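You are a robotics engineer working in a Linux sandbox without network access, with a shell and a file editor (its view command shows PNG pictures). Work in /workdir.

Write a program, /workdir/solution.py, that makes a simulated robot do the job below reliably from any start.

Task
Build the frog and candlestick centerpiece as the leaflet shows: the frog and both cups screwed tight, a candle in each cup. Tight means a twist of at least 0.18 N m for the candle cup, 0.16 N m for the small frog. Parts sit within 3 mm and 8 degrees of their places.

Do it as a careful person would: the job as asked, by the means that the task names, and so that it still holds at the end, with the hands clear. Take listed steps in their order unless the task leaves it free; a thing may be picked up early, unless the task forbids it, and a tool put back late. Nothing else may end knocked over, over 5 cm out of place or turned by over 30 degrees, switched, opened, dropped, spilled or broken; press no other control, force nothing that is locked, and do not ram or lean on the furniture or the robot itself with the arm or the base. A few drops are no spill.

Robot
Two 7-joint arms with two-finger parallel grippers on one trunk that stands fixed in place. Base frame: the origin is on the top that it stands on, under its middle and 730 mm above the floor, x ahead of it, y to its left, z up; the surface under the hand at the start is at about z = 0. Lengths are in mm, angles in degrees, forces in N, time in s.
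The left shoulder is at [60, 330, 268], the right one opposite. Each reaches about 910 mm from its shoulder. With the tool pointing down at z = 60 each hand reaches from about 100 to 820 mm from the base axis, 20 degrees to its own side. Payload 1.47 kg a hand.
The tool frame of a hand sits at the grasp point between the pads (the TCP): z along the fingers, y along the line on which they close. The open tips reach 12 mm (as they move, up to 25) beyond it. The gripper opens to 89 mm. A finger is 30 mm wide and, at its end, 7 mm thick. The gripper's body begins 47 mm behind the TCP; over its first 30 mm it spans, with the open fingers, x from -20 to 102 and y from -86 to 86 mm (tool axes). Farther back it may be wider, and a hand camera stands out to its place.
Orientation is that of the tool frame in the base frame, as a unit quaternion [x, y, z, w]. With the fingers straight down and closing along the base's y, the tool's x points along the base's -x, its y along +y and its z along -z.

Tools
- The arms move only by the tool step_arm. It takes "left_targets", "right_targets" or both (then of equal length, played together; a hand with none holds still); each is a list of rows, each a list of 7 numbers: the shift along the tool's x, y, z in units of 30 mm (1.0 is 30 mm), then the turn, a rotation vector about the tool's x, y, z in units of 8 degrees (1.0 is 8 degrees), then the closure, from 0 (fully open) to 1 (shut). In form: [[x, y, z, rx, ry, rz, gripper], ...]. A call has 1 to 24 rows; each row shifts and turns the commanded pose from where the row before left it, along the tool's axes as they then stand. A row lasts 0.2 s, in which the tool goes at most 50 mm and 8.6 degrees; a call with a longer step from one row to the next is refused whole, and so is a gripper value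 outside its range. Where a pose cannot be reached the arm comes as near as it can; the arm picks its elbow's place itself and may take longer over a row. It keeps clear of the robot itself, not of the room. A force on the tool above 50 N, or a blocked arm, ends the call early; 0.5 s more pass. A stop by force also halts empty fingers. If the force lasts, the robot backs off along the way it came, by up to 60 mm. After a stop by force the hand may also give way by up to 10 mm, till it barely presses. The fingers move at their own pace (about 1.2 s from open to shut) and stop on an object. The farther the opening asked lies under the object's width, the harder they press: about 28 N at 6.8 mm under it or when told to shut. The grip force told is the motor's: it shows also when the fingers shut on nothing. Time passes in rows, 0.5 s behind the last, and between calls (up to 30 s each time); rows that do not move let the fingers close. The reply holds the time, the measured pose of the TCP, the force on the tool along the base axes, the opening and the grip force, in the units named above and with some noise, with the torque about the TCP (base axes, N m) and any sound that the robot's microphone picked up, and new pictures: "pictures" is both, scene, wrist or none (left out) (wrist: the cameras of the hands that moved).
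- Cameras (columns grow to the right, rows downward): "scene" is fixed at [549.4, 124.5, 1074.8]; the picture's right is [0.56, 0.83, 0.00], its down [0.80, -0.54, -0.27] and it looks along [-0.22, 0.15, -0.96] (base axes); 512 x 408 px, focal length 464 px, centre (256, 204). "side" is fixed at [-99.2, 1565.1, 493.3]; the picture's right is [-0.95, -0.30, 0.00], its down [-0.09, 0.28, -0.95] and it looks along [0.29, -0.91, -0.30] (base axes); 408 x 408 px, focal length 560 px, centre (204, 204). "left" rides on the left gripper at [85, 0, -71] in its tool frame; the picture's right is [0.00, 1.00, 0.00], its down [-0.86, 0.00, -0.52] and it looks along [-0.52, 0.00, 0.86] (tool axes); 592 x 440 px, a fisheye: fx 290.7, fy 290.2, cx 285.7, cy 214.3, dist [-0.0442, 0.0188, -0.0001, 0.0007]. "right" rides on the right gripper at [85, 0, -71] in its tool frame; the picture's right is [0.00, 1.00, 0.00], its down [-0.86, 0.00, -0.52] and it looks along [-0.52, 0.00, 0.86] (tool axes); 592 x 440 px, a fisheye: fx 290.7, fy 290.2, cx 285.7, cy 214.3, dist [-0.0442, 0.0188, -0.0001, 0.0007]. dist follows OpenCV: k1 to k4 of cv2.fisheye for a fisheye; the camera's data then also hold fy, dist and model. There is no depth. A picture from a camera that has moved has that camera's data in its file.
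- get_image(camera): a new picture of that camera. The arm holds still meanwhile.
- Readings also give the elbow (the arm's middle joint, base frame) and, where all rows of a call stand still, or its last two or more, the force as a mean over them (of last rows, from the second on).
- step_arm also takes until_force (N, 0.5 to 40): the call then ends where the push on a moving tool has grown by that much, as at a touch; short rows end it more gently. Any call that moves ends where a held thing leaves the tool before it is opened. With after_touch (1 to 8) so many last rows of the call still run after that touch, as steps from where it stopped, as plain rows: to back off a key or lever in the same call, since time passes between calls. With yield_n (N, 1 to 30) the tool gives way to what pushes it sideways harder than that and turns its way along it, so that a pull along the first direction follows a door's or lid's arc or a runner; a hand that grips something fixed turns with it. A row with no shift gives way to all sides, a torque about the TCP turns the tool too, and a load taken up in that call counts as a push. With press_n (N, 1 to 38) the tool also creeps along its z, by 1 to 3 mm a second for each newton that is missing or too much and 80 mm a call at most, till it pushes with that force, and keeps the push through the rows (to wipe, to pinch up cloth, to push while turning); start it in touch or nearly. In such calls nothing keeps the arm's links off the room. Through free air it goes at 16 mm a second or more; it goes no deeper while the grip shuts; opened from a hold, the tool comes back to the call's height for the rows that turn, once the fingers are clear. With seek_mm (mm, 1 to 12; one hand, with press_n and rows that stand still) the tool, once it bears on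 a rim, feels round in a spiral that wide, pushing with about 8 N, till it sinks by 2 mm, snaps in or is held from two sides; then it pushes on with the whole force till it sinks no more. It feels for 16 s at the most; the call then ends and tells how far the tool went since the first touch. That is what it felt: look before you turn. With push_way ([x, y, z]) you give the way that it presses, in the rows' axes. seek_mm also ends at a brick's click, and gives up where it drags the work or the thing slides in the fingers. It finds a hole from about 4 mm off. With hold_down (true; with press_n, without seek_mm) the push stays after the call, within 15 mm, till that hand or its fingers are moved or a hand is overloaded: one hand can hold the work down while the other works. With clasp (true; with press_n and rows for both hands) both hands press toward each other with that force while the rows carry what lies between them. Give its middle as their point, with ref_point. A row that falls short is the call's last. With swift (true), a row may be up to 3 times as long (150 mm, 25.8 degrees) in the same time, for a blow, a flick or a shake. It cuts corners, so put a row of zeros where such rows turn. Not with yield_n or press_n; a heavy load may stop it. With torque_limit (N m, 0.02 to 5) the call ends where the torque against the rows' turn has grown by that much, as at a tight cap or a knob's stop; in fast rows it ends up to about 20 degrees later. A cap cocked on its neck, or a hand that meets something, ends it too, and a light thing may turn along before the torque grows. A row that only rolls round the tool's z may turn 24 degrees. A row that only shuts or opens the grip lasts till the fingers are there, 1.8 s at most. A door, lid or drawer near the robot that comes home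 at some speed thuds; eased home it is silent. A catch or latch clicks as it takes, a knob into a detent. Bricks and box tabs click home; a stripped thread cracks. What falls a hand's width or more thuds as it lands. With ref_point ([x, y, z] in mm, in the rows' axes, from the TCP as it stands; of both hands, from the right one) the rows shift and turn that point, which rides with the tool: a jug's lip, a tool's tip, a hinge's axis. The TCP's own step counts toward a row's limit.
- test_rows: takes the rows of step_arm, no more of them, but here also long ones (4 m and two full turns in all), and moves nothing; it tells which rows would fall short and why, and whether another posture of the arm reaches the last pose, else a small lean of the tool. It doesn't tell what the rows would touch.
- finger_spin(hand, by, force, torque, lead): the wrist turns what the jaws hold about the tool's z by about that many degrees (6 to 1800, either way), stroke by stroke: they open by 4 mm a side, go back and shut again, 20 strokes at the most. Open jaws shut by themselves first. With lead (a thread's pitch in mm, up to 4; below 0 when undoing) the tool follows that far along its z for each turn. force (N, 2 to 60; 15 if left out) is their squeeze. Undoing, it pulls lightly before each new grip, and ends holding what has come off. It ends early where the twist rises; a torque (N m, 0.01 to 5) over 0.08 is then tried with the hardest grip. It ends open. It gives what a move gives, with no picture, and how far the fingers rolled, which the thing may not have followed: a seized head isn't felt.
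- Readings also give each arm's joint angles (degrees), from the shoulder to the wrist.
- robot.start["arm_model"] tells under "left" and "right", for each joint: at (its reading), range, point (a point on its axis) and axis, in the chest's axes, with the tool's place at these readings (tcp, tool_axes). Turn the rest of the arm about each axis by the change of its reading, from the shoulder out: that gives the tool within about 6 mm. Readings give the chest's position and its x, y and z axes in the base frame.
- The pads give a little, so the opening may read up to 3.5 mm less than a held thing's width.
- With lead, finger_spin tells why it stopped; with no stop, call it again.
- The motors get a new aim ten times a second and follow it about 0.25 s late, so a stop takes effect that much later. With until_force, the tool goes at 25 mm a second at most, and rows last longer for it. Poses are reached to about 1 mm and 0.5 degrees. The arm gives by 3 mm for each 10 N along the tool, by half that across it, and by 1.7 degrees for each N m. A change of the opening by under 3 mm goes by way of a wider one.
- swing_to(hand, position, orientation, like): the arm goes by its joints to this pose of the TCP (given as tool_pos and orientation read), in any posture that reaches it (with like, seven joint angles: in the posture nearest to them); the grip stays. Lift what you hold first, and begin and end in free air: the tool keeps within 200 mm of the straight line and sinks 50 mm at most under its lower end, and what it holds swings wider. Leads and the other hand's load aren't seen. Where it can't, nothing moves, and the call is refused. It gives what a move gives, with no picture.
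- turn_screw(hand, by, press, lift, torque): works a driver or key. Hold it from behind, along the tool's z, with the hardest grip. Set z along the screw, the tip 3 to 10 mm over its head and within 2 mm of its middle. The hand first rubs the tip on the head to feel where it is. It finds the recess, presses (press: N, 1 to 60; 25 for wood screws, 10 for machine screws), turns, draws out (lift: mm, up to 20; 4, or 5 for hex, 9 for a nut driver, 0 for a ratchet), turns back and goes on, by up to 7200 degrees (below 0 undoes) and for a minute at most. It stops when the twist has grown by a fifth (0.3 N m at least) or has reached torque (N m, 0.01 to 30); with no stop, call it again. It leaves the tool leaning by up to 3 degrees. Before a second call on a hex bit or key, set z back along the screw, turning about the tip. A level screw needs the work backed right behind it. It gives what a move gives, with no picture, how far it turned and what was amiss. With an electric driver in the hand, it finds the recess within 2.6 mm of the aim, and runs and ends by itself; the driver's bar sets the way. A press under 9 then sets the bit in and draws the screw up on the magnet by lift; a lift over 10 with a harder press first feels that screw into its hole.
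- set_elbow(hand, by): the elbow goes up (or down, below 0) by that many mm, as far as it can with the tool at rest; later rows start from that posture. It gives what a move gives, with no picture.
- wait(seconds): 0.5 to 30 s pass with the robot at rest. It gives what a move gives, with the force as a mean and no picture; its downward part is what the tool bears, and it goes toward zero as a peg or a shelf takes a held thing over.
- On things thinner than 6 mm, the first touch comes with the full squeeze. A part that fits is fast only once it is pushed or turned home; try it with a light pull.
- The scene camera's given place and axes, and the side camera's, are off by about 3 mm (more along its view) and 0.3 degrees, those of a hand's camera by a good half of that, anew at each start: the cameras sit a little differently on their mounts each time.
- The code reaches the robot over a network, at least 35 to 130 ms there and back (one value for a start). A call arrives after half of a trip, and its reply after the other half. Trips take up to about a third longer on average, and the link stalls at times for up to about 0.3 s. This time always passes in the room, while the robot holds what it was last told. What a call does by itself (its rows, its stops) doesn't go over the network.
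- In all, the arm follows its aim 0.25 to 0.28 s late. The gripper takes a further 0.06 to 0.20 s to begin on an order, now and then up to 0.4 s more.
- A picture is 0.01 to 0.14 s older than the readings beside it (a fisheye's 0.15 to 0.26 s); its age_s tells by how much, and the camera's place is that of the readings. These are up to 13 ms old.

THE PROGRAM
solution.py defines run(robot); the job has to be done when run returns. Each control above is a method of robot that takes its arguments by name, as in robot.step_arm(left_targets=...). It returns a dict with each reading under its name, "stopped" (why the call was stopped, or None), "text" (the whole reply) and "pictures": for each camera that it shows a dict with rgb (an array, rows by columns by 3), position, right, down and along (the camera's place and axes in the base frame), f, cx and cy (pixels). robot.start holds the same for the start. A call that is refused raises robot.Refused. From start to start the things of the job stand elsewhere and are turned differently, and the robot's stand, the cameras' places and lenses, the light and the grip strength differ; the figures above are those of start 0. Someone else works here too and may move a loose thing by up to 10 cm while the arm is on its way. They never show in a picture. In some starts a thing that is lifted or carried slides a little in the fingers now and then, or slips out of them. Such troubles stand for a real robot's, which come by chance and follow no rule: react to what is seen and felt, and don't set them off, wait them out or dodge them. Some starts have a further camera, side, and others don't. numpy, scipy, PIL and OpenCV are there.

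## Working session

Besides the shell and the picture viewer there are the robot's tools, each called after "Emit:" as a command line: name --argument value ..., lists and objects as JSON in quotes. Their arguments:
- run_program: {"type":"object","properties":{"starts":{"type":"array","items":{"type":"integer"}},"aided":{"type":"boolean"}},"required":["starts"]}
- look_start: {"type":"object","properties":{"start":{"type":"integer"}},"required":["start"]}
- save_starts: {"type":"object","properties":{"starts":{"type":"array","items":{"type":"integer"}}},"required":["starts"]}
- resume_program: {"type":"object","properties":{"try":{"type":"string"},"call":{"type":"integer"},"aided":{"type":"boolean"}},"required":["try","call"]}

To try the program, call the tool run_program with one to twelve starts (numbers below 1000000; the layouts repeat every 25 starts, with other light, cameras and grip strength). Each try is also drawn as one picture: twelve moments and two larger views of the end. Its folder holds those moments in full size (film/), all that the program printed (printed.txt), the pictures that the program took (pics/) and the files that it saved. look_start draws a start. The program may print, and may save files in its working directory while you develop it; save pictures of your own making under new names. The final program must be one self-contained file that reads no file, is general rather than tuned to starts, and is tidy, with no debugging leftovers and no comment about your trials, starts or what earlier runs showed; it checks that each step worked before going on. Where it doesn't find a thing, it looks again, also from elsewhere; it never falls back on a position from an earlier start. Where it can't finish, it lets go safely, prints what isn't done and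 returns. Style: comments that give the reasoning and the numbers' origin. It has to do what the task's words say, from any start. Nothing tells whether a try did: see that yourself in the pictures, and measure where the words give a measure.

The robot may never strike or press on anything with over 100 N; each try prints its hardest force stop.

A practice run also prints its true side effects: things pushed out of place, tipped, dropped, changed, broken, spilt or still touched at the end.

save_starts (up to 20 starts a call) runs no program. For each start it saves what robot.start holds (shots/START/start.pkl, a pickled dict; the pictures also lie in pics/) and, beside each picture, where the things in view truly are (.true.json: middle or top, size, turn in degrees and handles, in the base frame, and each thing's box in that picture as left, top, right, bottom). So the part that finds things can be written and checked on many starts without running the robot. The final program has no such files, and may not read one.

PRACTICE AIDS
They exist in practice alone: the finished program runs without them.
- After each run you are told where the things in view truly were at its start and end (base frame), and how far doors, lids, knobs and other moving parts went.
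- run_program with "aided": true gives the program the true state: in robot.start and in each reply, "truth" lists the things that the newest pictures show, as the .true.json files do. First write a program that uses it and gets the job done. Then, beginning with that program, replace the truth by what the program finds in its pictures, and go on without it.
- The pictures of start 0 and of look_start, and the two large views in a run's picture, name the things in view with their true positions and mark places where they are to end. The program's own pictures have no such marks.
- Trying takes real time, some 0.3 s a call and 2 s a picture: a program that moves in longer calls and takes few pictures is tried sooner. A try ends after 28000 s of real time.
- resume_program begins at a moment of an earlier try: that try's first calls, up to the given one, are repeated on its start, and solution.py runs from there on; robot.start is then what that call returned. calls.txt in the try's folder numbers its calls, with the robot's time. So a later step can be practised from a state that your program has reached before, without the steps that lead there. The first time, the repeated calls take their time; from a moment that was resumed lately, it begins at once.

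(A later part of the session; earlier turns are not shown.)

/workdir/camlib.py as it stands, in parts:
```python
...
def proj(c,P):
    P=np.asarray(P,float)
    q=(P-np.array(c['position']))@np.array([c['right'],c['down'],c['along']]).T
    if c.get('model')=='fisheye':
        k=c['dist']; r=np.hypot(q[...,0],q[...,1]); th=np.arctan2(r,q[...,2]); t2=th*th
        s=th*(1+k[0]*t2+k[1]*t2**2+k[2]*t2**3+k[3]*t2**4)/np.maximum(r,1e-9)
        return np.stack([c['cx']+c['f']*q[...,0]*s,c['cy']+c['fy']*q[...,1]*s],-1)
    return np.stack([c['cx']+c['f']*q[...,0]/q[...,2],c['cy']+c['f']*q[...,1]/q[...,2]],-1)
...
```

View /workdir/view/leaf.png

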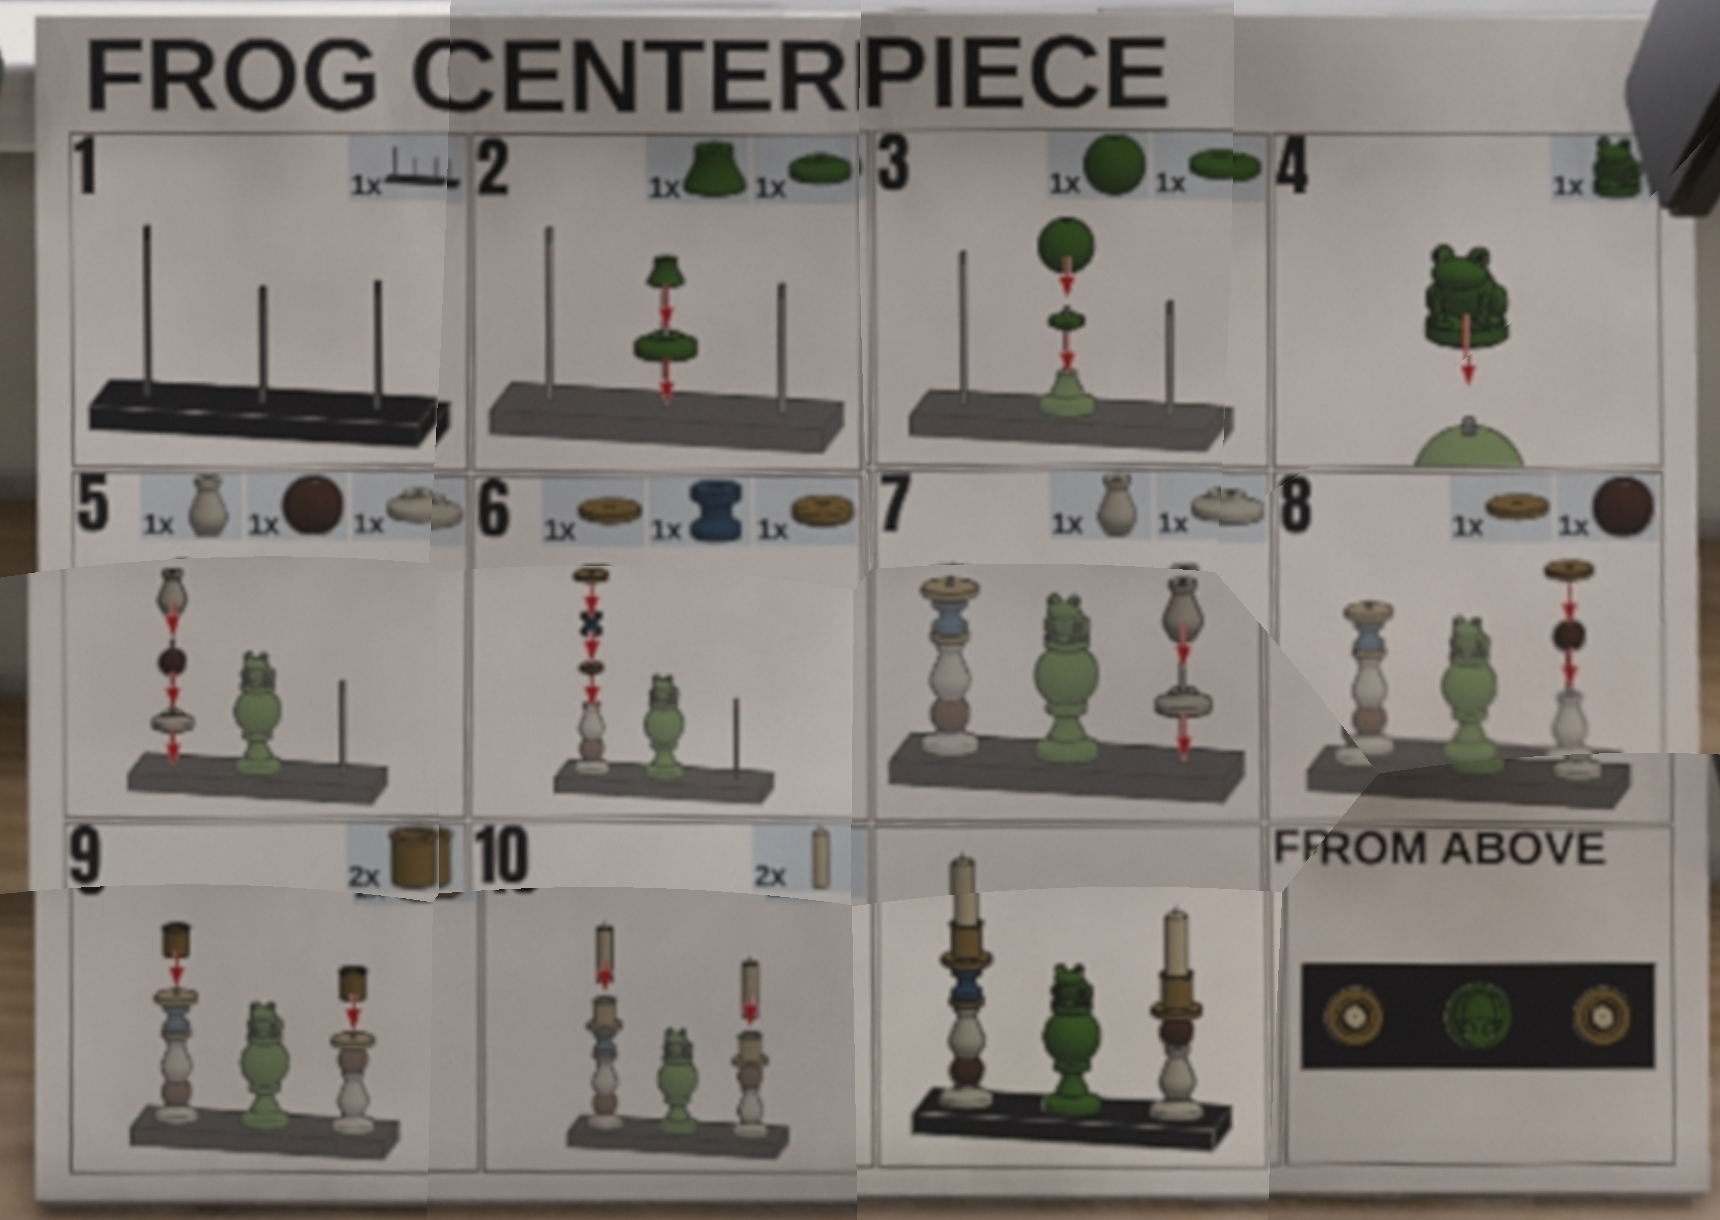

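View /workdir/runs/003_start0/film.png

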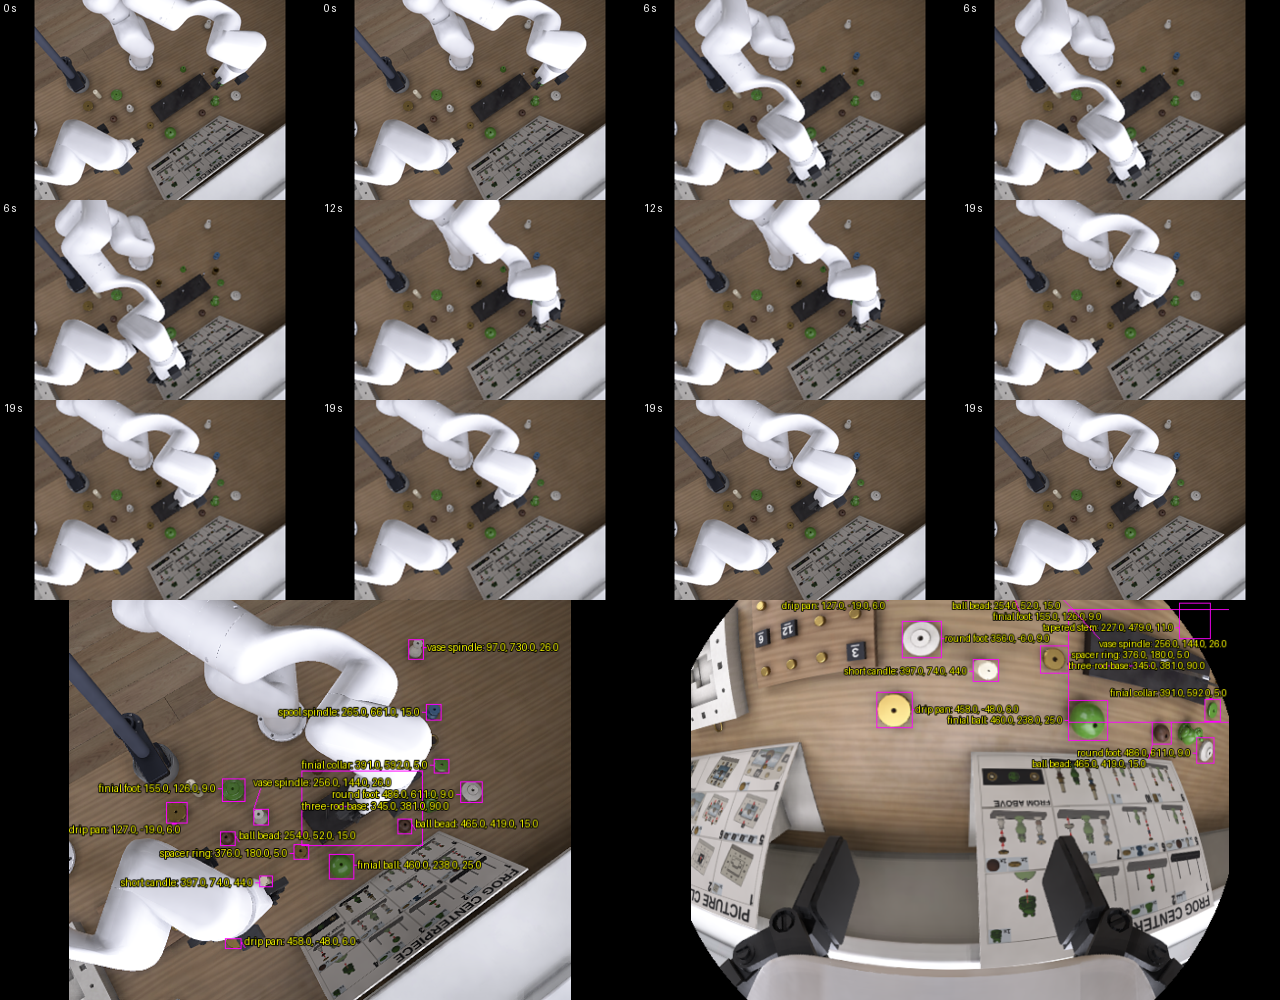

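```bash
cd /workdir; mkdir -p old; cat > base_exp.py <<'E'
import numpy as np, pickle, time
from scipy.spatial.transform import Rotation as Rot
DOWN=np.array([[-1.,0,0],[0,1,0],[0,0,-1]])
def Rz(a): return Rot.from_euler('z',a,degrees=True).as_matrix()
def Ry(a): return Rot.from_euler('y',a,degrees=True).as_matrix()
PICS={}
class Arm:
    def __init__(s,robot,side):
        s.r=robot; s.side=side; s.read(robot.start); s.grip=0.0; s.cp=s.p.copy(); s.cR=s.R.copy()
    def read(s,rep):
        s.rep=rep
        s.p=np.array(rep[s.side+'_tool_pos']); s.R=Rot.from_quat(rep[s.side+'_orientation']).as_matrix()
    def sync(s): s.cp=s.p.copy(); s.cR=s.R.copy()
    def rows(s,p,R,step=45,turn=8):
        rv=Rot.from_matrix(s.cR.T@R).as_rotvec(degrees=True)
        n=max(1,int(np.ceil(max(np.linalg.norm(p-s.cp)/step,np.linalg.norm(rv)/turn))))
        out=[];Rc=s.cR
        for i in range(n):
            out.append([*(Rc.T@(p-s.cp)/n/30),*(rv/n/8),s.grip]); Rc=Rc@Rot.from_rotvec(rv/n,degrees=True).as_matrix()
        return [[float(v) for v in r] for r in out]
    def go(s,p,R,pictures='none',step=45,hold=0,**kw):
        p=np.array(p,float); rows=s.rows(p,R,step)+[[0,0,0,0,0,0,s.grip]]*hold
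        t=time.time()
        for i in range(0,len(rows),24):
            s.read(s.r.step_arm(**{s.side+'_targets':rows[i:i+24]},pictures=pictures,**kw))
            if s.rep['stopped']: break
        s.cp=p; s.cR=R
        s.say('go %s err %s %s'%(p.round(1),(s.p-p).round(2),Rot.from_matrix(R.T@s.R).as_rotvec(degrees=True).round(2))+' real %.1f'%(time.time()-t))
        return s.rep
    def say(s,txt):
        r=s.rep
        print(s.side[0],txt,'t',r['time_s'],'F',r[s.side+'_ft_force'],'T',r[s.side+'_torque'],'op',r[s.side+'_opening'],r[s.side+'_finger_force'],r['stopped'] or '',{k:v for k,v in r.items() if not k.startswith(('left','right','chest')) and k not in('stopped','text','time_s','truth','pictures')} or '')
    def pic(s,name,cam=None):
        cam=cam or s.side
        t=time.time()
        c=s.r.get_image(camera=cam)['pictures'][cam]; c['tcp']=s.p.copy(); c['R']=s.R.copy(); c['opening']=s.rep[s.side+'_opening']; PICS[name]=c
        pickle.dump(PICS,open('pics.pkl','wb'))
        return c
E
cp base_exp.py solution.py; cat >> solution.py <<'E'
def run(robot):
    L=Arm(robot,'left'); Rr=Arm(robot,'right')
    Rr.go([400,-350,330],DOWN)
    for p in ([428,400,262],[428,400,262],[428,401,262],[428,402,262],[428,402,262],[428,300,262],[428,300,262],[350,300,262],[350,300,262],[350,300,300],[350,300,300],[350,300,300]):
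        L.go(p,DOWN)
    L.read(robot.wait(seconds=2)); L.say('wait %s'%L.p)
    L.go([350,400,300],DOWN,hold=3)
    L.go([350,500,300],DOWN,hold=3)
    L.go([350,400,300],DOWN,step=10)
    L.go([350,500,300],DOWN,step=10)
    # rods
    for name,p in (('tall',[343,486,180]),('mid',[345,381,127]),('short',[347,276,138])):
        for k,(dx,dz) in enumerate(((0,30),(40,10))):
            L.go([p[0]+dx,p[1],230],DOWN)
            L.go([p[0]+dx,p[1],p[2]+dz+ (15 if name=='mid' else 0)],DOWN,hold=2); L.pic(f'{name}{k}')
        L.go([p[0],p[1],230],DOWN)
    T=Ry(-25)@DOWN
    for name,p,yaw in (('frog',[443,510,25],-20),('foot',[486,611,9],0),('collar',[391,592,5],30),('spool',[265,661,15],60),('vase',[97,730,26],80),('stem',[227,479,11],0),('cup',[225,332,18],-90),('ffoot',[155,126,9],-60),('bead',[254,52,15],-30),('ring',[376,180,5],-20),('ball',[460,238,25],-70),('candle',[397,74,44],-50),('pan',[458,-48,6],-50)):
        R=Rz(yaw)@DOWN
        h=2*p[2]
        top=np.array([p[0],p[1],230.])
        L.go(top,R)
        if name in('frog',): z=130
        else: z=h+40
        L.go(np.array([p[0],p[1],z]),R,hold=2); L.pic(name+'_a')
        L.go(np.array([p[0],p[1],z])-R[:,0]*(0 if name in('ball','frog','stem') else 60),R,hold=2); L.pic(name+'_b')
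        L.go(top,R)
    L.go([380,150,250],Rz(0)@DOWN)
    # right camera looks at the left gripper
    Rr.go([380,-130,330],Rz(90)@Ry(-50)@DOWN,hold=2)
    for g in (0,.25,.5,.75,1):
        L.grip=g; L.go([380,150,250],DOWN,hold=6); L.pic(f'g{g}'); Rr.pic(f'gside{g}')
    L.go([380,150,250],Rz(-90)@DOWN)
    for g in (1,.75,.5,.25,0):
        L.grip=g; L.go([380,150,250],Rz(-90)@DOWN,hold=6); Rr.pic(f'gfront{g}')
    print(L.p,L.R)
E
```

```text
(no output)
```

Emit:
run_program --starts '[0]'

```text
start 0: the program ran to its end; ended at 177 s after 145 calls; force stops 0; side effects: none; picture: runs/004_start0/film.png
truly, at the start (base frame, mm): three-rod base middle [345.0, 381.0, 90.0], turned -89.0 degrees; round foot middle [486.0, 611.0, 9.0], turned -21.0 degrees; ball bead middle [254.0, 52.0, 15.0], turned -145.0 degrees; vase spindle middle [97.0, 730.0, 26.0], turned -47.0 degrees; spacer ring middle [376.0, 180.0, 5.0], turned 165.0 degrees; spool spindle middle [265.0, 661.0, 15.0], turned 180.0 degrees; drip pan middle [458.0, -48.0, 6.0], turned -61.0 degrees; finial foot middle [155.0, 126.0, 9.0], turned 28.0 degrees; tapered stem middle [227.0, 479.0, 11.0], turned 47.0 degrees; finial collar middle [391.0, 592.0, 5.0], turned 175.0 degrees; finial ball middle [460.0, 238.0, 25.0], turned 100.0 degrees; round foot middle [356.0, -6.0, 9.0], turned -115.0 degrees; vase spindle middle [256.0, 144.0, 26.0], turned -159.0 degrees; ball bead middle [465.0, 419.0, 15.0], turned 72.0 degrees; drip pan middle [127.0, -19.0, 6.0], turned 166.0 degrees; short candle middle [397.0, 74.0, 44.0], turned -28.0 degrees
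truly, at the end (base frame, mm): three-rod base middle [345.0, 381.0, 90.0], turned -89.0 degrees; round foot middle [486.0, 611.0, 9.0], turned -21.0 degrees; ball bead middle [254.0, 52.0, 15.0], turned -145.0 degrees; vase spindle middle [97.0, 730.0, 26.0], turned -47.0 degrees; spacer ring middle [376.0, 180.0, 5.0], turned 165.0 degrees; spool spindle middle [265.0, 661.0, 15.0], turned 180.0 degrees; drip pan middle [458.0, -48.0, 6.0], turned -61.0 degrees; finial foot middle [155.0, 126.0, 9.0], turned 28.0 degrees; tapered stem middle [227.0, 479.0, 11.0], turned 47.0 degrees; finial collar middle [391.0, 592.0, 5.0], turned 175.0 degrees; finial ball middle [460.0, 238.0, 25.0], turned 100.0 degrees; round foot middle [356.0, -6.0, 9.0], turned -115.0 degrees; vase spindle middle [256.0, 144.0, 26.0], turned -159.0 degrees; ball bead middle [465.0, 419.0, 15.0], turned 72.0 degrees; drip pan middle [127.0, -19.0, 6.0], turned 166.0 degrees; short candle middle [397.0, 73.0, 44.0], turned -29.0 degrees
 0.4] T [0.0, 0.0, 0.0] op 88.7 0.0  
l go [458. -48. 230.] err [ -7.9 -58.4  19.9] [0.2  0.16 0.16] real 1.3 t 135.2 F [0.1, 0.3, 0.8] T [0.01, 0.03, 0.02] op 88.7 0.1  
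l go [458. -48.  52.] err [ -5.3 -55.4  23.1] [0.2  0.16 0.16] real 1.3 t 137.0 F [0.3, 0.0, 0.5] T [-0.04, 0.0, 0.01] op 88.7 0.0  
l go [496.6 -94.   52. ] err [ -4.17 -55.14  21.5 ] [0.2  0.16 0.16] real 0.9 t 138.6 F [0.3, 0.1, 0.5] T [0.02, -0.03, -0.02] op 88.7 0.0  
l go [458. -48. 230.] err [ -8.6 -58.8  22.6] [0.2  0.16 0.16] real 1.4 t 141.1 F [0.6, 0.3, -0.3] T [0.01, 0.01, 0.0] op 88.7 0.0  
l go [380. 150. 250.] err [ -6.3 -56.7  20.2] [ 0.34  0.34 -0.11] real 1.7 t 143.1 F [0.9, -0.3, 0.7] T [-0.02, 0.02, 0.02] op 88.7 0.1  
r go [ 380. -130.  330.] err [  1.4 -31.    1.8] [ 6.08  6.53 13.22] real 2.4 t 146.8 F [1.5, -0.5, -0.1] T [0.01, 0.0, -0.01] op 88.8 0.1  
l go [380. 150. 250.] err [ -6.2 -57.6  20.2] [0.11 0.46 0.11] real 1.5 t 148.8 F [0.2, 0.3, -0.3] T [0.01, -0.01, 0.0] op 88.7 0.0  
l go [380. 150. 250.] err [ -6.2 -57.6  20.2] [0.11 0.46 0.11] real 1.4 t 151.7 F [0.1, 0.5, -0.2] T [-0.01, -0.05, 0.06] op 67.0 0.1  
l go [380. 150. 250.] err [ -6.2 -57.7  20.1] [0.11 0.46 0.11] real 1.6 t 154.6 F [0.0, -0.5, 0.7] T [0.0, 0.02, 0.0] op 44.9 0.0  
l go [380. 150. 250.] err [ -6.2 -57.6  20.1] [0.11 0.46 0.11] real 1.9 t 157.3 F [-0.2, -0.6, -0.1] T [0.0, 0.03, 0.02] op 22.1 0.0  
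l go [380. 150. 250.] err [ -6.2 -57.6  20.1] [0.11 0.46 0.11] real 1.8 t 160.2 F [-0.4, -0.4, -0.2] T [-0.01, 0.01, -0.02] op 0.0 22.8  
l go [380. 150. 250.] err [ -7.2 -57.6  20.8] [ 0.49 -0.16  0.  ] real 2.6 t 163.6 F [-0.5, -0.9, 0.3] T [-0.01, -0.03, 0.02] op 0.0 22.6  
l go [380. 150. 250.] err [ -7.2 -57.6  20.8] [ 0.49 -0.16 -0.16] real 1.9 t 165.6 F [-0.1, 0.1, -0.5] T [-0.01, 0.0, 0.0] op 0.0 22.1  
l go [380. 150. 250.] err [ -7.2 -57.6  20.7] [ 0.49 -0.16 -0.16] real 2.2 t 168.1 F [-0.1, -0.5, 0.4] T [0.03, -0.04, 0.01] op 21.9 0.0  
l go [380. 150. 250.] err [ -7.2 -57.5  20.7] [ 0.49 -0.16 -0.16] real 2.1 t 171.3 F [-0.8, -0.1, 0.1] T [0.02, 0.0, 0.03] op 44.8 0.1  
l go [380. 150. 250.] err [ -7.2 -57.5  20.7] [ 0.49 -0.16 -0.16] real 1.8 t 173.8 F [0.0, -0.7, 0.1] T [-0.01, -0.01, 0.0] op 66.8 0.1  
l go [380. 150. 250.] err [ -7.2 -57.5  20.6] [ 0.49 -0.16 -0.16] real 1.7 t 176.4 F [-0.3, 0.5, -0.5] T [0.0, -0.01, -0.01] op 88.8 0.1  
[372.8  92.5 270.6] [[-0.0028408   0.99995999 -0.00848238]
 [ 0.999992    0.00281679 -0.0028408 ]
 [-0.00281679 -0.00849038 -0.99995999]]
```

```bash
cd /workdir; ls runs; cut -c1-200 runs/*4_start0/printed.txt | head -60
```

```text
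003_start0
004_start0
r go [ 400. -350.  330.] err [3.4 1.9 0.5] [0. 0. 0.] real 2.0 t 3.2 F [-0.3, 0.0, -0.3] T [-0.01, 0.01, 0.01] op 88.8 0.0  
l go [428. 400. 262.] err [-2.2 -2.6  0.2] [-0.11 -0.11  0.  ] real 1.2 t 4.5 F [-0.1, -0.1, 0.0] T [0.02, -0.03, 0.0] op 89.0 0.0  
l go [428. 400. 262.] err [-2.  -1.9  0.2] [ 0.   -0.11  0.  ] real 0.6 t 5.3 F [0.2, 0.1, -0.5] T [-0.01, 0.03, -0.01] op 89.0 0.2  
l go [428. 401. 262.] err [-2.  -0.6  0.1] [ 0.   -0.11  0.  ] real 1.1 t 6.2 F [-0.6, -0.5, 0.1] T [0.0, 0.01, -0.03] op 89.0 0.0  
l go [428. 402. 262.] err [-1.5 -0.7 -0.2] [ 0.   -0.11  0.  ] real 0.6 t 6.9 F [0.2, -0.6, 0.4] T [-0.02, -0.02, 0.0] op 89.0 0.0  
l go [428. 402. 262.] err [-1.5 -0.7 -0.1] [ 0.   -0.11  0.  ] real 0.6 t 7.7 F [0.4, -0.4, 1.0] T [-0.05, -0.02, 0.02] op 89.0 0.0  
l go [428. 300. 262.] err [-1.5  0.  -0.4] [-0.23 -0.11  0.  ] real 0.9 t 8.9 F [0.3, -0.7, 0.2] T [0.0, 0.0, 0.01] op 89.0 0.0  
l go [428. 300. 262.] err [-1.5  0.5 -0.2] [ 0.   -0.11  0.  ] real 0.7 t 9.7 F [-0.5, -0.1, 0.4] T [-0.01, 0.01, -0.03] op 89.0 0.0  
l go [350. 300. 262.] err [ 0.8 -1.1  1. ] [ 0.   -0.34  0.  ] real 1.0 t 10.7 F [0.0, 0.0, 0.7] T [0.02, 0.02, 0.0] op 89.0 0.0  
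l go [350. 300. 262.] err [ 1.1 -1.1  1. ] [ 0.   -0.11  0.  ] real 1.0 t 11.5 F [0.7, -0.1, 0.0] T [0.0, -0.01, 0.02] op 89.0 0.2  
l go [350. 300. 300.] err [ 0.  -1.2  2.1] [-0.11 -0.34  0.  ] real 0.6 t 12.3 F [1.3, -0.1, 0.7] T [0.01, 0.01, -0.03] op 89.0 0.0  
l go [350. 300. 300.] err [-0.5 -1.4  1.3] [ 0.   -0.11  0.  ] real 0.5 t 13.1 F [-0.3, 0.5, -0.8] T [0.02, -0.03, -0.02] op 89.0 0.0  
l go [350. 300. 300.] err [-0.5 -1.4  1.2] [ 0.   -0.11  0.  ] real 0.5 t 13.9 F [0.2, 0.2, 0.9] T [0.0, 0.03, -0.01] op 89.0 0.1  
l wait [349.5 298.6 301.3] t 16.5 F [0.5, -1.0, -0.8] T [0.0, 0.02, -0.01] op 89.0 0.1  
l go [350. 400. 300.] err [ 0.1  0.7 -0.9] [ 0.   -0.11  0.  ] real 1.4 t 18.3 F [-0.4, -0.4, 0.2] T [0.01, -0.01, -0.02] op 89.0 0.1  
l go [350. 500. 300.] err [0.1 0.7 0.2] [ 0.   -0.11  0.  ] real 1.1 t 20.1 F [-0.2, 1.3, 0.2] T [0.0, 0.0, -0.01] op 89.0 0.1  
l go [350. 400. 300.] err [-0.4 -0.4  0.6] [-0.11 -0.11  0.  ] real 1.4 t 22.7 F [-0.7, -0.3, -0.8] T [-0.02, 0.0, 0.02] op 89.0 0.0  
l go [350. 500. 300.] err [-0.1  0.3  0.8] [ 0.11 -0.11  0.  ] real 1.9 t 25.3 F [0.3, -0.1, -0.3] T [0.03, 0.03, -0.03] op 89.0 0.1  
l go [343. 486. 230.] err [-1.1  1.1 -0.1] [0. 0. 0.] real 0.7 t 26.3 F [-0.6, -0.2, 0.4] T [-0.02, -0.03, -0.01] op 89.0 0.0  
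l go [343. 486. 210.] err [-1.2 -0.7  0.4] [ 0.   -0.11  0.  ] real 0.8 t 27.5 F [0.4, 0.7, -1.2] T [0.01, -0.01, 0.02] op 89.0 0.0  
l go [383. 486. 230.] err [ 0.3 -1.5  1. ] [0. 0. 0.] real 0.6 t 28.4 F [0.8, -0.6, 1.0] T [-0.01, 0.04, -0.01] op 89.0 0.0  
l go [383. 486. 190.] err [ 1.1 -1.3  1.1] [ 0.   -0.11  0.  ] real 0.9 t 29.6 F [-0.3, -0.6, 0.1] T [-0.03, -0.01, 0.0] op 89.0 0.0  
l go [343. 486. 230.] err [ 1.3 -3.7 -0.1] [ 0.   -0.34  0.  ] real 0.8 t 30.7 F [0.5, 0.0, 0.2] T [-0.02, 0.02, 0.01] op 89.0 0.1  
l go [345. 381. 230.] err [-0.2 -0.2 -1.1] [-0.23 -0.11  0.  ] real 0.9 t 31.9 F [0.5, -0.9, 0.3] T [-0.03, -0.01, 0.02] op 89.0 0.0  
l go [345. 381. 172.] err [-1.1 -1.6  1.4] [0. 0. 0.] real 1.1 t 33.3 F [-0.2, 0.5, -0.7] T [0.0, 0.03, 0.0] op 89.0 0.1  
l go [385. 381. 230.] err [-2.2  0.8  1.5] [ 0.    0.   -0.11] real 0.7 t 34.4 F [0.5, 0.0, -0.4] T [0.03, -0.02, 0.02] op 89.0 0.1  
l go [385. 381. 152.] err [-1.  -0.8  0.8] [ 0.   -0.11  0.  ] real 1.1 t 35.8 F [-1.1, 0.9, 0.3] T [0.0, 0.02, 0.01] op 89.0 0.0  
l go [345. 381. 230.] err [ 0.9  0.4 -0.2] [-0.11 -0.34  0.  ] real 0.7 t 36.9 F [0.2, -0.7, 0.0] T [-0.05, 0.01, -0.05] op 89.0 0.1  
l go [347. 276. 230.] err [0.8 2.6 1. ] [ 0.   -0.11  0.  ] real 1.1 t 38.9 F [-0.4, 0.0, 0.8] T [-0.01, 0.0, -0.03] op 89.0 0.1  
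l go [347. 276. 168.] err [-0.7 -0.5 -0.5] [ 0.   -0.11  0.  ] real 1.2 t 41.0 F [0.8, -0.3, -0.3] T [0.0, 0.02, 0.01] op 89.0 0.0  
l go [387. 276. 230.] err [ 1.1 -0.4  0.6] [ 0.   -0.11 -0.11] real 0.7 t 42.1 F [0.4, -1.0, 0.0] T [0.02, 0.05, -0.01] op 89.0 0.0  
l go [387. 276. 148.] err [ 0.1 -3.5  0.5] [0. 0. 0.] real 1.0 t 43.5 F [1.6, 0.0, -0.5] T [-0.03, -0.04, 0.0] op 89.0 0.1  
l go [347. 276. 230.] err [-0.3 -1.1  2.8] [ 0.   -0.34  0.11] real 1.0 t 44.8 F [-0.5, -0.4, -0.8] T [0.01, -0.01, 0.0] op 89.0 0.0  
l go [443. 510. 230.] err [-0.8 -2.3 -1.8] [0.   0.   0.04] real 1.5 t 47.4 F [0.1, -0.4, 0.1] T [0.0, 0.0, 0.0] op 89.0 0.1  
l go [443. 510. 130.] err [-1.3 -0.3 -0.6] [0.   0.   0.04] real 1.8 t 49.8 F [-0.5, 0.0, 0.1] T [0.03, 0.02, -0.03] op 89.0 0.0  
l go [443. 510. 130.] err [-1.4 -0.4 -0.7] [0.   0.   0.04] real 1.0 t 51.0 F [-0.6, -0.3, -0.7] T [0.0, 0.02, -0.02] op 89.0 0.2  
l go [443. 510. 230.] err [-0.8  0.2  0.5] [-0.13 -0.09  0.04] real 1.2 t 52.3 F [-0.1, -0.6, 0.7] T [-0.02, 0.01, 0.03] op 89.0 0.0  
l go [486. 611. 230.] err [-0.1 -2.2  1.3] [0.11 0.   0.11] real 1.3 t 54.3 F [-0.1, 0.6, -0.7] T [0.02, 0.02, 0.02] op 89.0 0.0  
l go [486. 611.  58.] err [ 0.5 -1.8  3.1] [0.11 0.11 0.11] real 1.8 t 56.9 F [0.3, -0.4, 0.1] T [0.0, 0.0, 0.01] op 89.0 0.2  
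l go [546. 611.  58.] err [-0.7  0.1  0.3] [0.11 0.11 0.23] real 0.9 t 58.4 F [-0.3, 0.2, 0.7] T [-0.01, 0.01, 0.01] op 89.0 0.1  
l go [486. 611. 230.] err [ 0.2  0.6 -1.7] [0.11 0.   0.11] real 1.1 t 60.1 F [-0.1, 0.5, -0.4] T [-0.02, 0.04, 0.0] op 89.0 0.0  
l go [391. 592. 230.] err [-0.4  1.1 -1.8] [ 0.09 -0.33 -0.13] real 1.4 t 61.5 F [0.0, -0.1, 0.0] T [0.0, 0.0, -0.01] op 89.0 0.0  
l go [391. 592.  50.] err [-0.9 -1.2 -1.7] [ 0.08  0.14 -0.02] real 1.1 t 63.3 F [0.1, -0.4, 0.2] T [-0.04, 0.01, -0.01] op 89.0 0.1  
l go [443. 622.  50.] err [1.54 0.4  0.7 ] [ 0.08  0.14 -0.02] real 0.9 t 64.8 F [-0.5, -0.9, 0.7] T [0.03, -0.02, -0.01] op 89.0 0.0  
l go [391. 592. 230.] err [ 1.2 -0.4  0.2] [ 0.14 -0.08 -0.02] real 1.0 t 66.5 F [-0.3, 0.2, 0.4] T [-0.02, -0.03, -0.05] op 89.0 0.1  
l go [265. 661. 230.] err [-0.2  0.1 -2.5] [ 0.06 -0.1   0.1 ] real 1.1 t 67.9 F [0.3, 0.7, 0.8] T [0.01, 0.0, 0.01] op 89.0 0.1  
l go [265. 661.  70.] err [-1.5 -0.2 -3.2] [0.1  0.06 0.1 ] real 1.3 t 70.0 F [0.6, -0.4, 0.6] T [0.0, 0.02, 0.02] op 89.0 0.2  
l go [295. 713.  70.] err [-1.3  -0.56  0.4 ] [0.1  0.06 0.1 ] real 0.9 t 71.5 F [-0.7, -0.5, -0.1] T [-0.02, -0.01, 0.0] op 89.0 0.1  
l go [265. 661. 230.] err [ 4.   1.2 -0.4] [ 0.02 -0.26  0.16] real 0.9 t 73.0 F [0.5, -0.8, -0.7] T [-0.01, -0.01, 0.01] op 89.0 0.1  
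l go [ 97. 730. 230.] err [ 1.1 -1.3  1.3] [-0.25 -0.06  0.23] real 1.4 t 75.4 F [1.1, 0.0, 0.4] T [-0.03, 0.04, 0.04] op 89.0 0.1  
l go [ 97. 730.  92.] err [ 3.4 -0.7  1.9] [-0.01 -0.16 -0.1 ] real 1.2 t 77.4 F [-0.5, 0.4, -0.4] T [-0.02, 0.01, 0.0] op 89.0 0.2  
l go [107.4 789.1  92. ] err [ -6.92 -57.19   2.2 ] [-0.01 -0.16 -0.1 ] real 1.1 t 79.1 F [-0.5, 0.8, 0.4] T [-0.05, 0.02, 0.03] op 89.0 0.1  
l go [ 97. 730. 230.] err [-10.9 -59.9  -2.7] [-0.04 -0.48 -0.1 ] real 1.1 t 80.8 F [-1.1, 0.3, -0.4] T [-0.02, -0.05, 0.02] op 89.0 0.1  
l go [227. 479. 230.] err [-11.5 -60.    1.3] [-0.46 -0.23  0.11] real 1.6 t 83.6 F [0.4, 0.2, -0.3] T [0.05, -0.02, 0.04] op 89.0 0.0  
l go [227. 479.  62.] err [ -9.7 -60.2  22.8] [ 0.    0.23 -0.11] real 2.1 t 86.5 F [0.5, -0.4, 0.3] T [0.01, 0.0, 0.01] op 89.0 0.1  
l go [227. 479.  62.] err [ -9.6 -60.1  22.9] [ 0.    0.23 -0.11] real 1.0 t 87.8 F [-0.5, -0.1, 0.1] T [-0.03, -0.05, -0.02] op 89.0 0.0  
l go [227. 479. 230.] err [ -6.9 -56.   18.9] [-0.11  0.11  0.  ] real 1.1 t 89.3 F [0.3, -0.3, 0.3] T [0.0, -0.01, -0.03] op 89.0 0.2  
l go [225. 332. 230.] err [ -8.2 -57.1  21.4] [ 0.08 -0.08  0.  ] real 2.2 t 92.3 F [0.2, 0.1, 1.0] T [-0.01, 0.03, -0.01] op 89.0 0.1  
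l go [225. 332.  76.] err [ -8.3 -60.5  24.1] [0.16 0.   0.  ] real 2.0 t 94.8 F [0.1, -0.1, -0.7] T [0.03, -0.01, 0.0] op 89.0 0.0  
l go [225. 272.  76.] err [ -9.9 -56.4  22.4] [0.16 0.   0.  ] real 1.0 t 96.3 F [0.2, -0.7, -0.7] T [0.0, 0.05, 0.01] op 89.0 0.0  
```

```bash
cd /workdir; cat > mont.py <<'E'
import cv2,numpy as np
def montage(items,path,cols=4,scale=1.0,crop=None):
    ims=[]
    for n,im in items:
        if crop: im=im[crop[1]:crop[3],crop[0]:crop[2]]
        im=cv2.resize(np.ascontiguousarray(im),None,fx=scale,fy=scale,interpolation=cv2.INTER_CUBIC if scale>1 else cv2.INTER_AREA)
        cv2.putText(im,str(n),(3,14),cv2.FONT_HERSHEY_SIMPLEX,.5,(255,255,0),1,cv2.LINE_AA); ims.append(im)
    h=max(i.shape[0] for i in ims); w=max(i.shape[1] for i in ims)
    W=np.zeros((h*((len(ims)+cols-1)//cols),w*cols,3),np.uint8)
    for k,im in enumerate(ims): W[k//cols*h:k//cols*h+im.shape[0],k%cols*w:k%cols*w+im.shape[1]]=im
    cv2.imwrite(path,W[...,::-1])
E
python3 -c "
import pickle; from mont import *
P=pickle.load(open('runs/004_start0/pics.pkl','rb'))
montage([(n,P[n]['rgb']) for n in ['tall0','tall1','mid0','short1','frog_a','foot_a','collar_a','spool_a','vase_a']],'view/a.png',3,1.0)
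montage([(n,P[n]['rgb']) for n in ['g0','g0.5','g1','gside0','gside0.5','gside1','gfront0','gfront0.5','gfront1']],'view/b.png',3,1.0)
"
```

```text
(no output)
```

View /workdir/view/a.png

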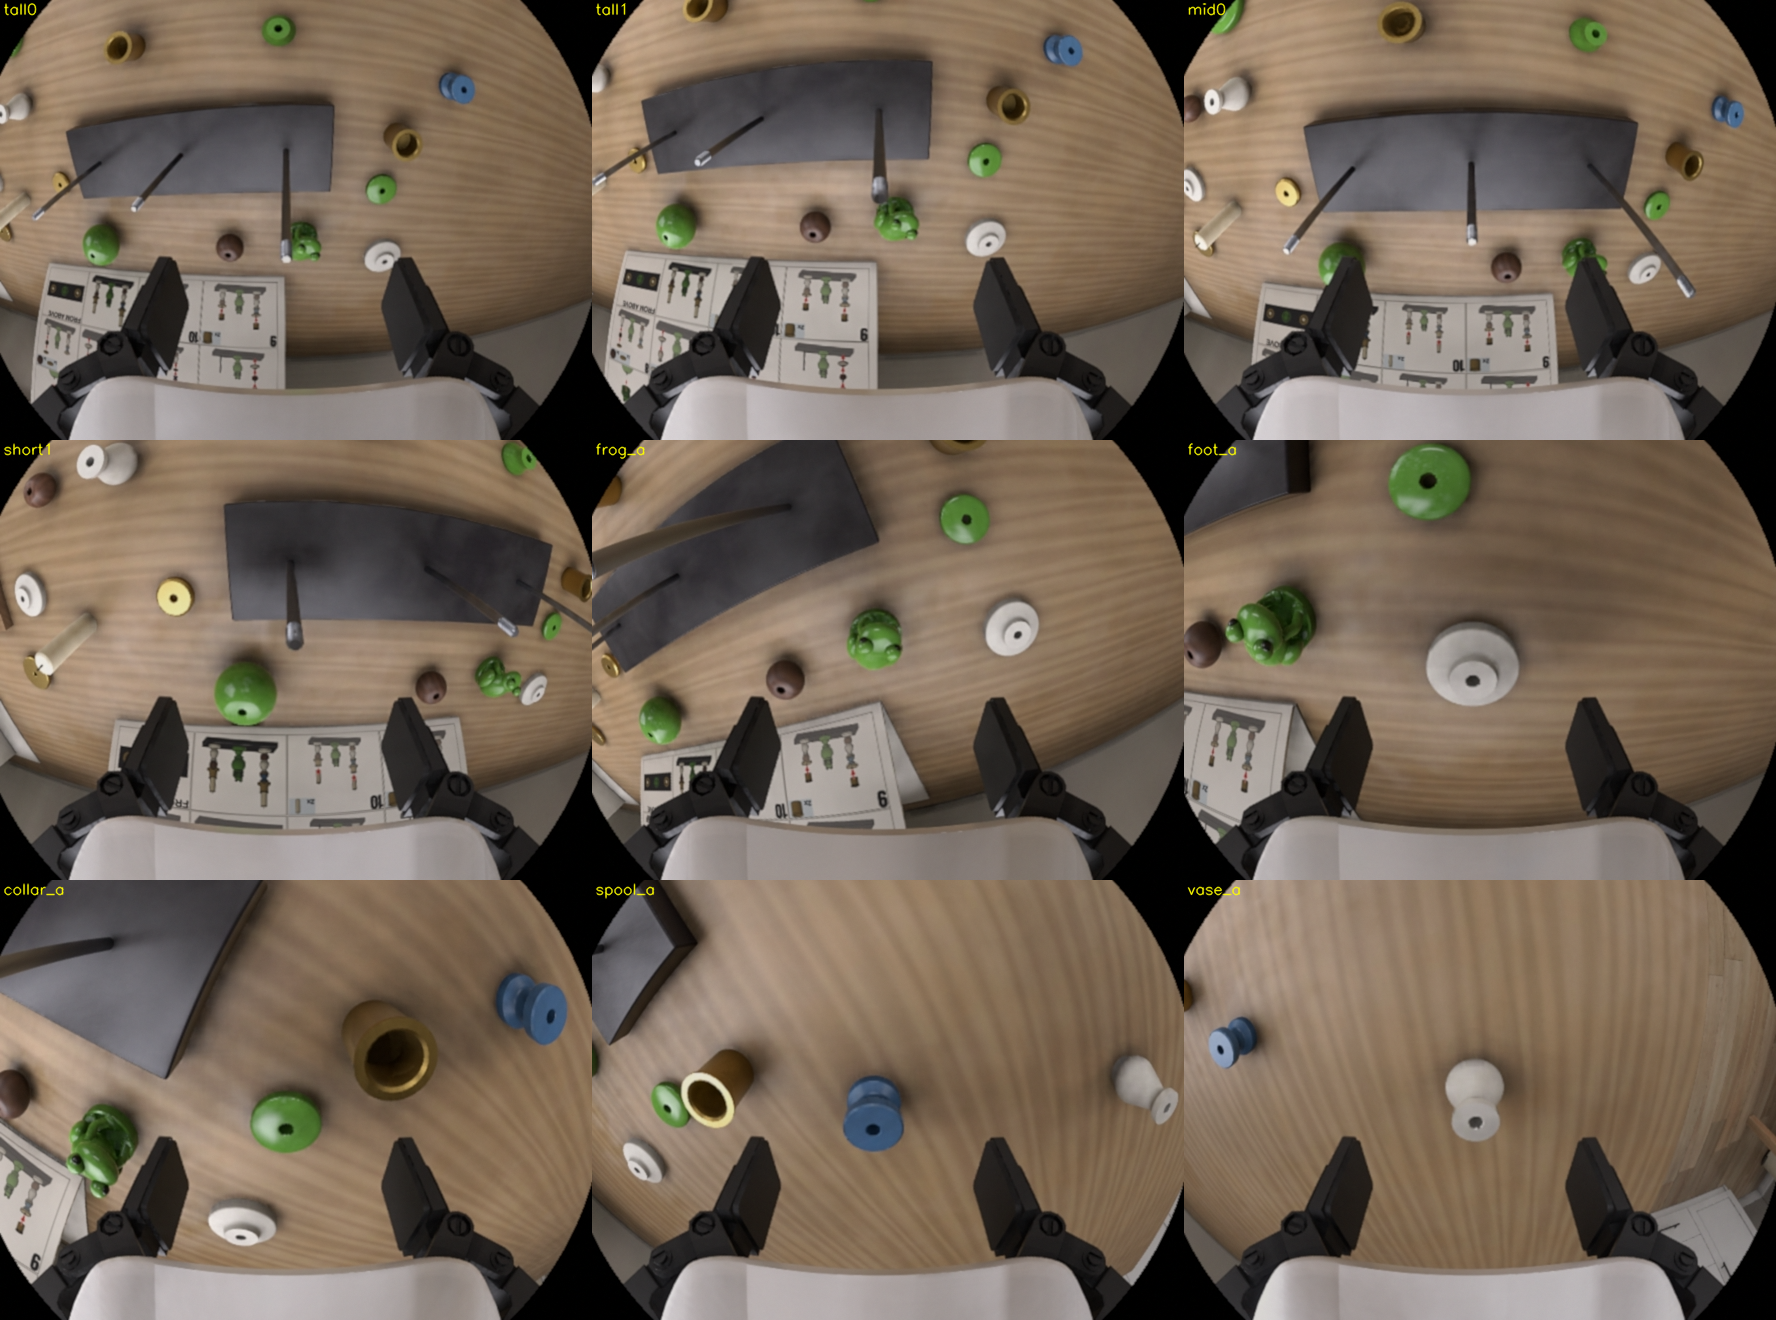

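View /workdir/view/b.png

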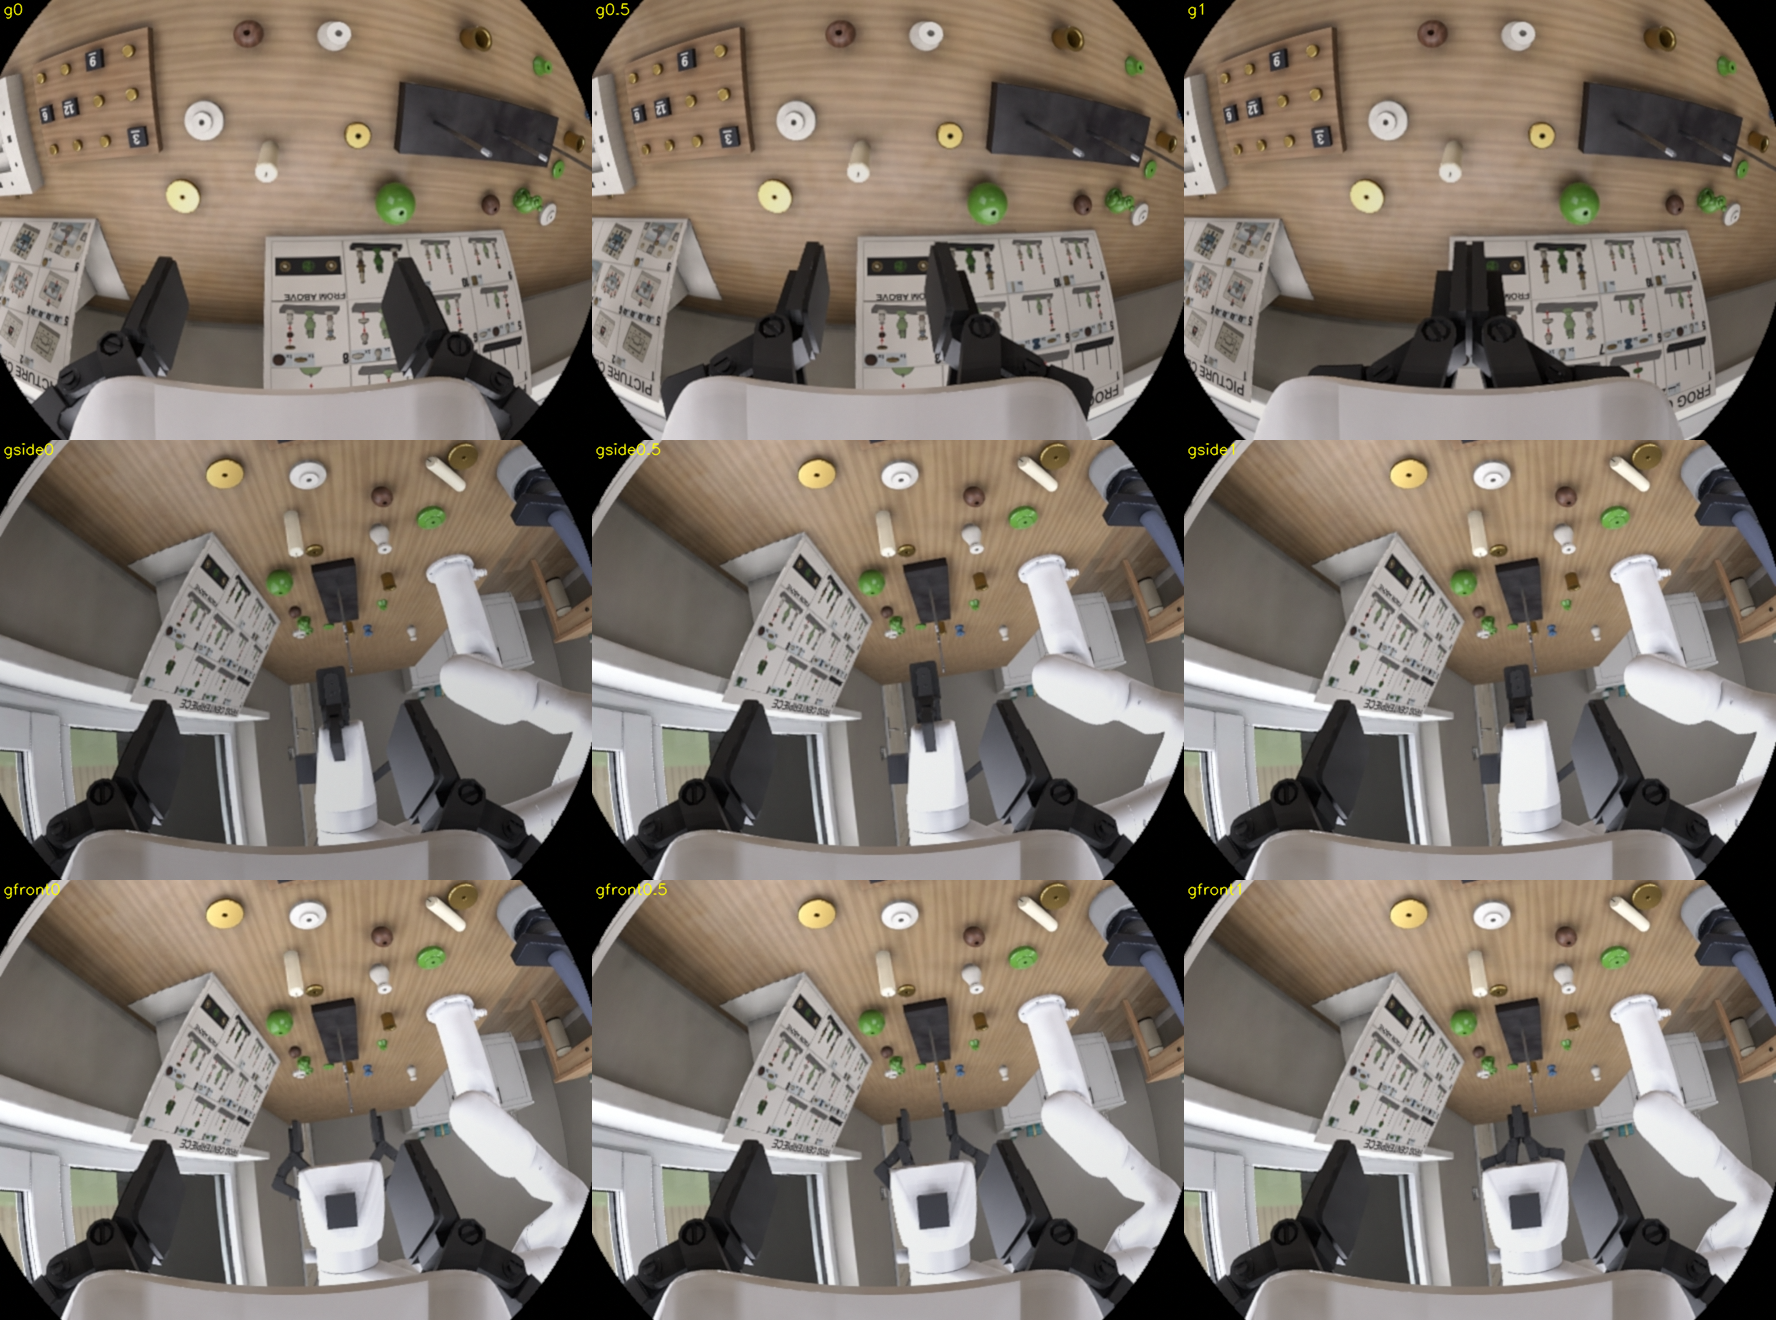

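```bash
cd /workdir; python3 -c "
import pickle; from mont import *; from camlib import *
P=pickle.load(open('runs/004_start0/pics.pkl','rb'))
def crop(n,p,r=50,S=5):
    c=P[n]; u,v=proj(c,np.array(p,float)); 
    M=np.array([[S,0,S*(r-u)],[0,S,S*(r-v)]])
    im=cv2.warpAffine(c['rgb'],M,(2*r*S,2*r*S),flags=cv2.INTER_CUBIC)
    im=im[::-1,::-1].copy()
    return (n+' %.2fpx/mm'%(S*290/np.linalg.norm(np.array(p)-c['position'])),im)
L=[crop('tall0',[343,486,175],40),crop('tall1',[343,486,175],40),crop('short1',[347,276,133],40),crop('mid0',[345,381,122],40),
crop('foot_a',[486,611,9]),crop('foot_a',[443,510,25]),crop('collar_a',[443,510,25]),crop('collar_a',[391,592,5]),crop('spool_a',[265,661,15]),crop('vase_a',[97,730,26]),crop('collar_a',[318,620,15],60,4),crop('collar_a',[486,611,9])]
montage(L,'view/a.png',4)
"
```

```text
(no output)
```

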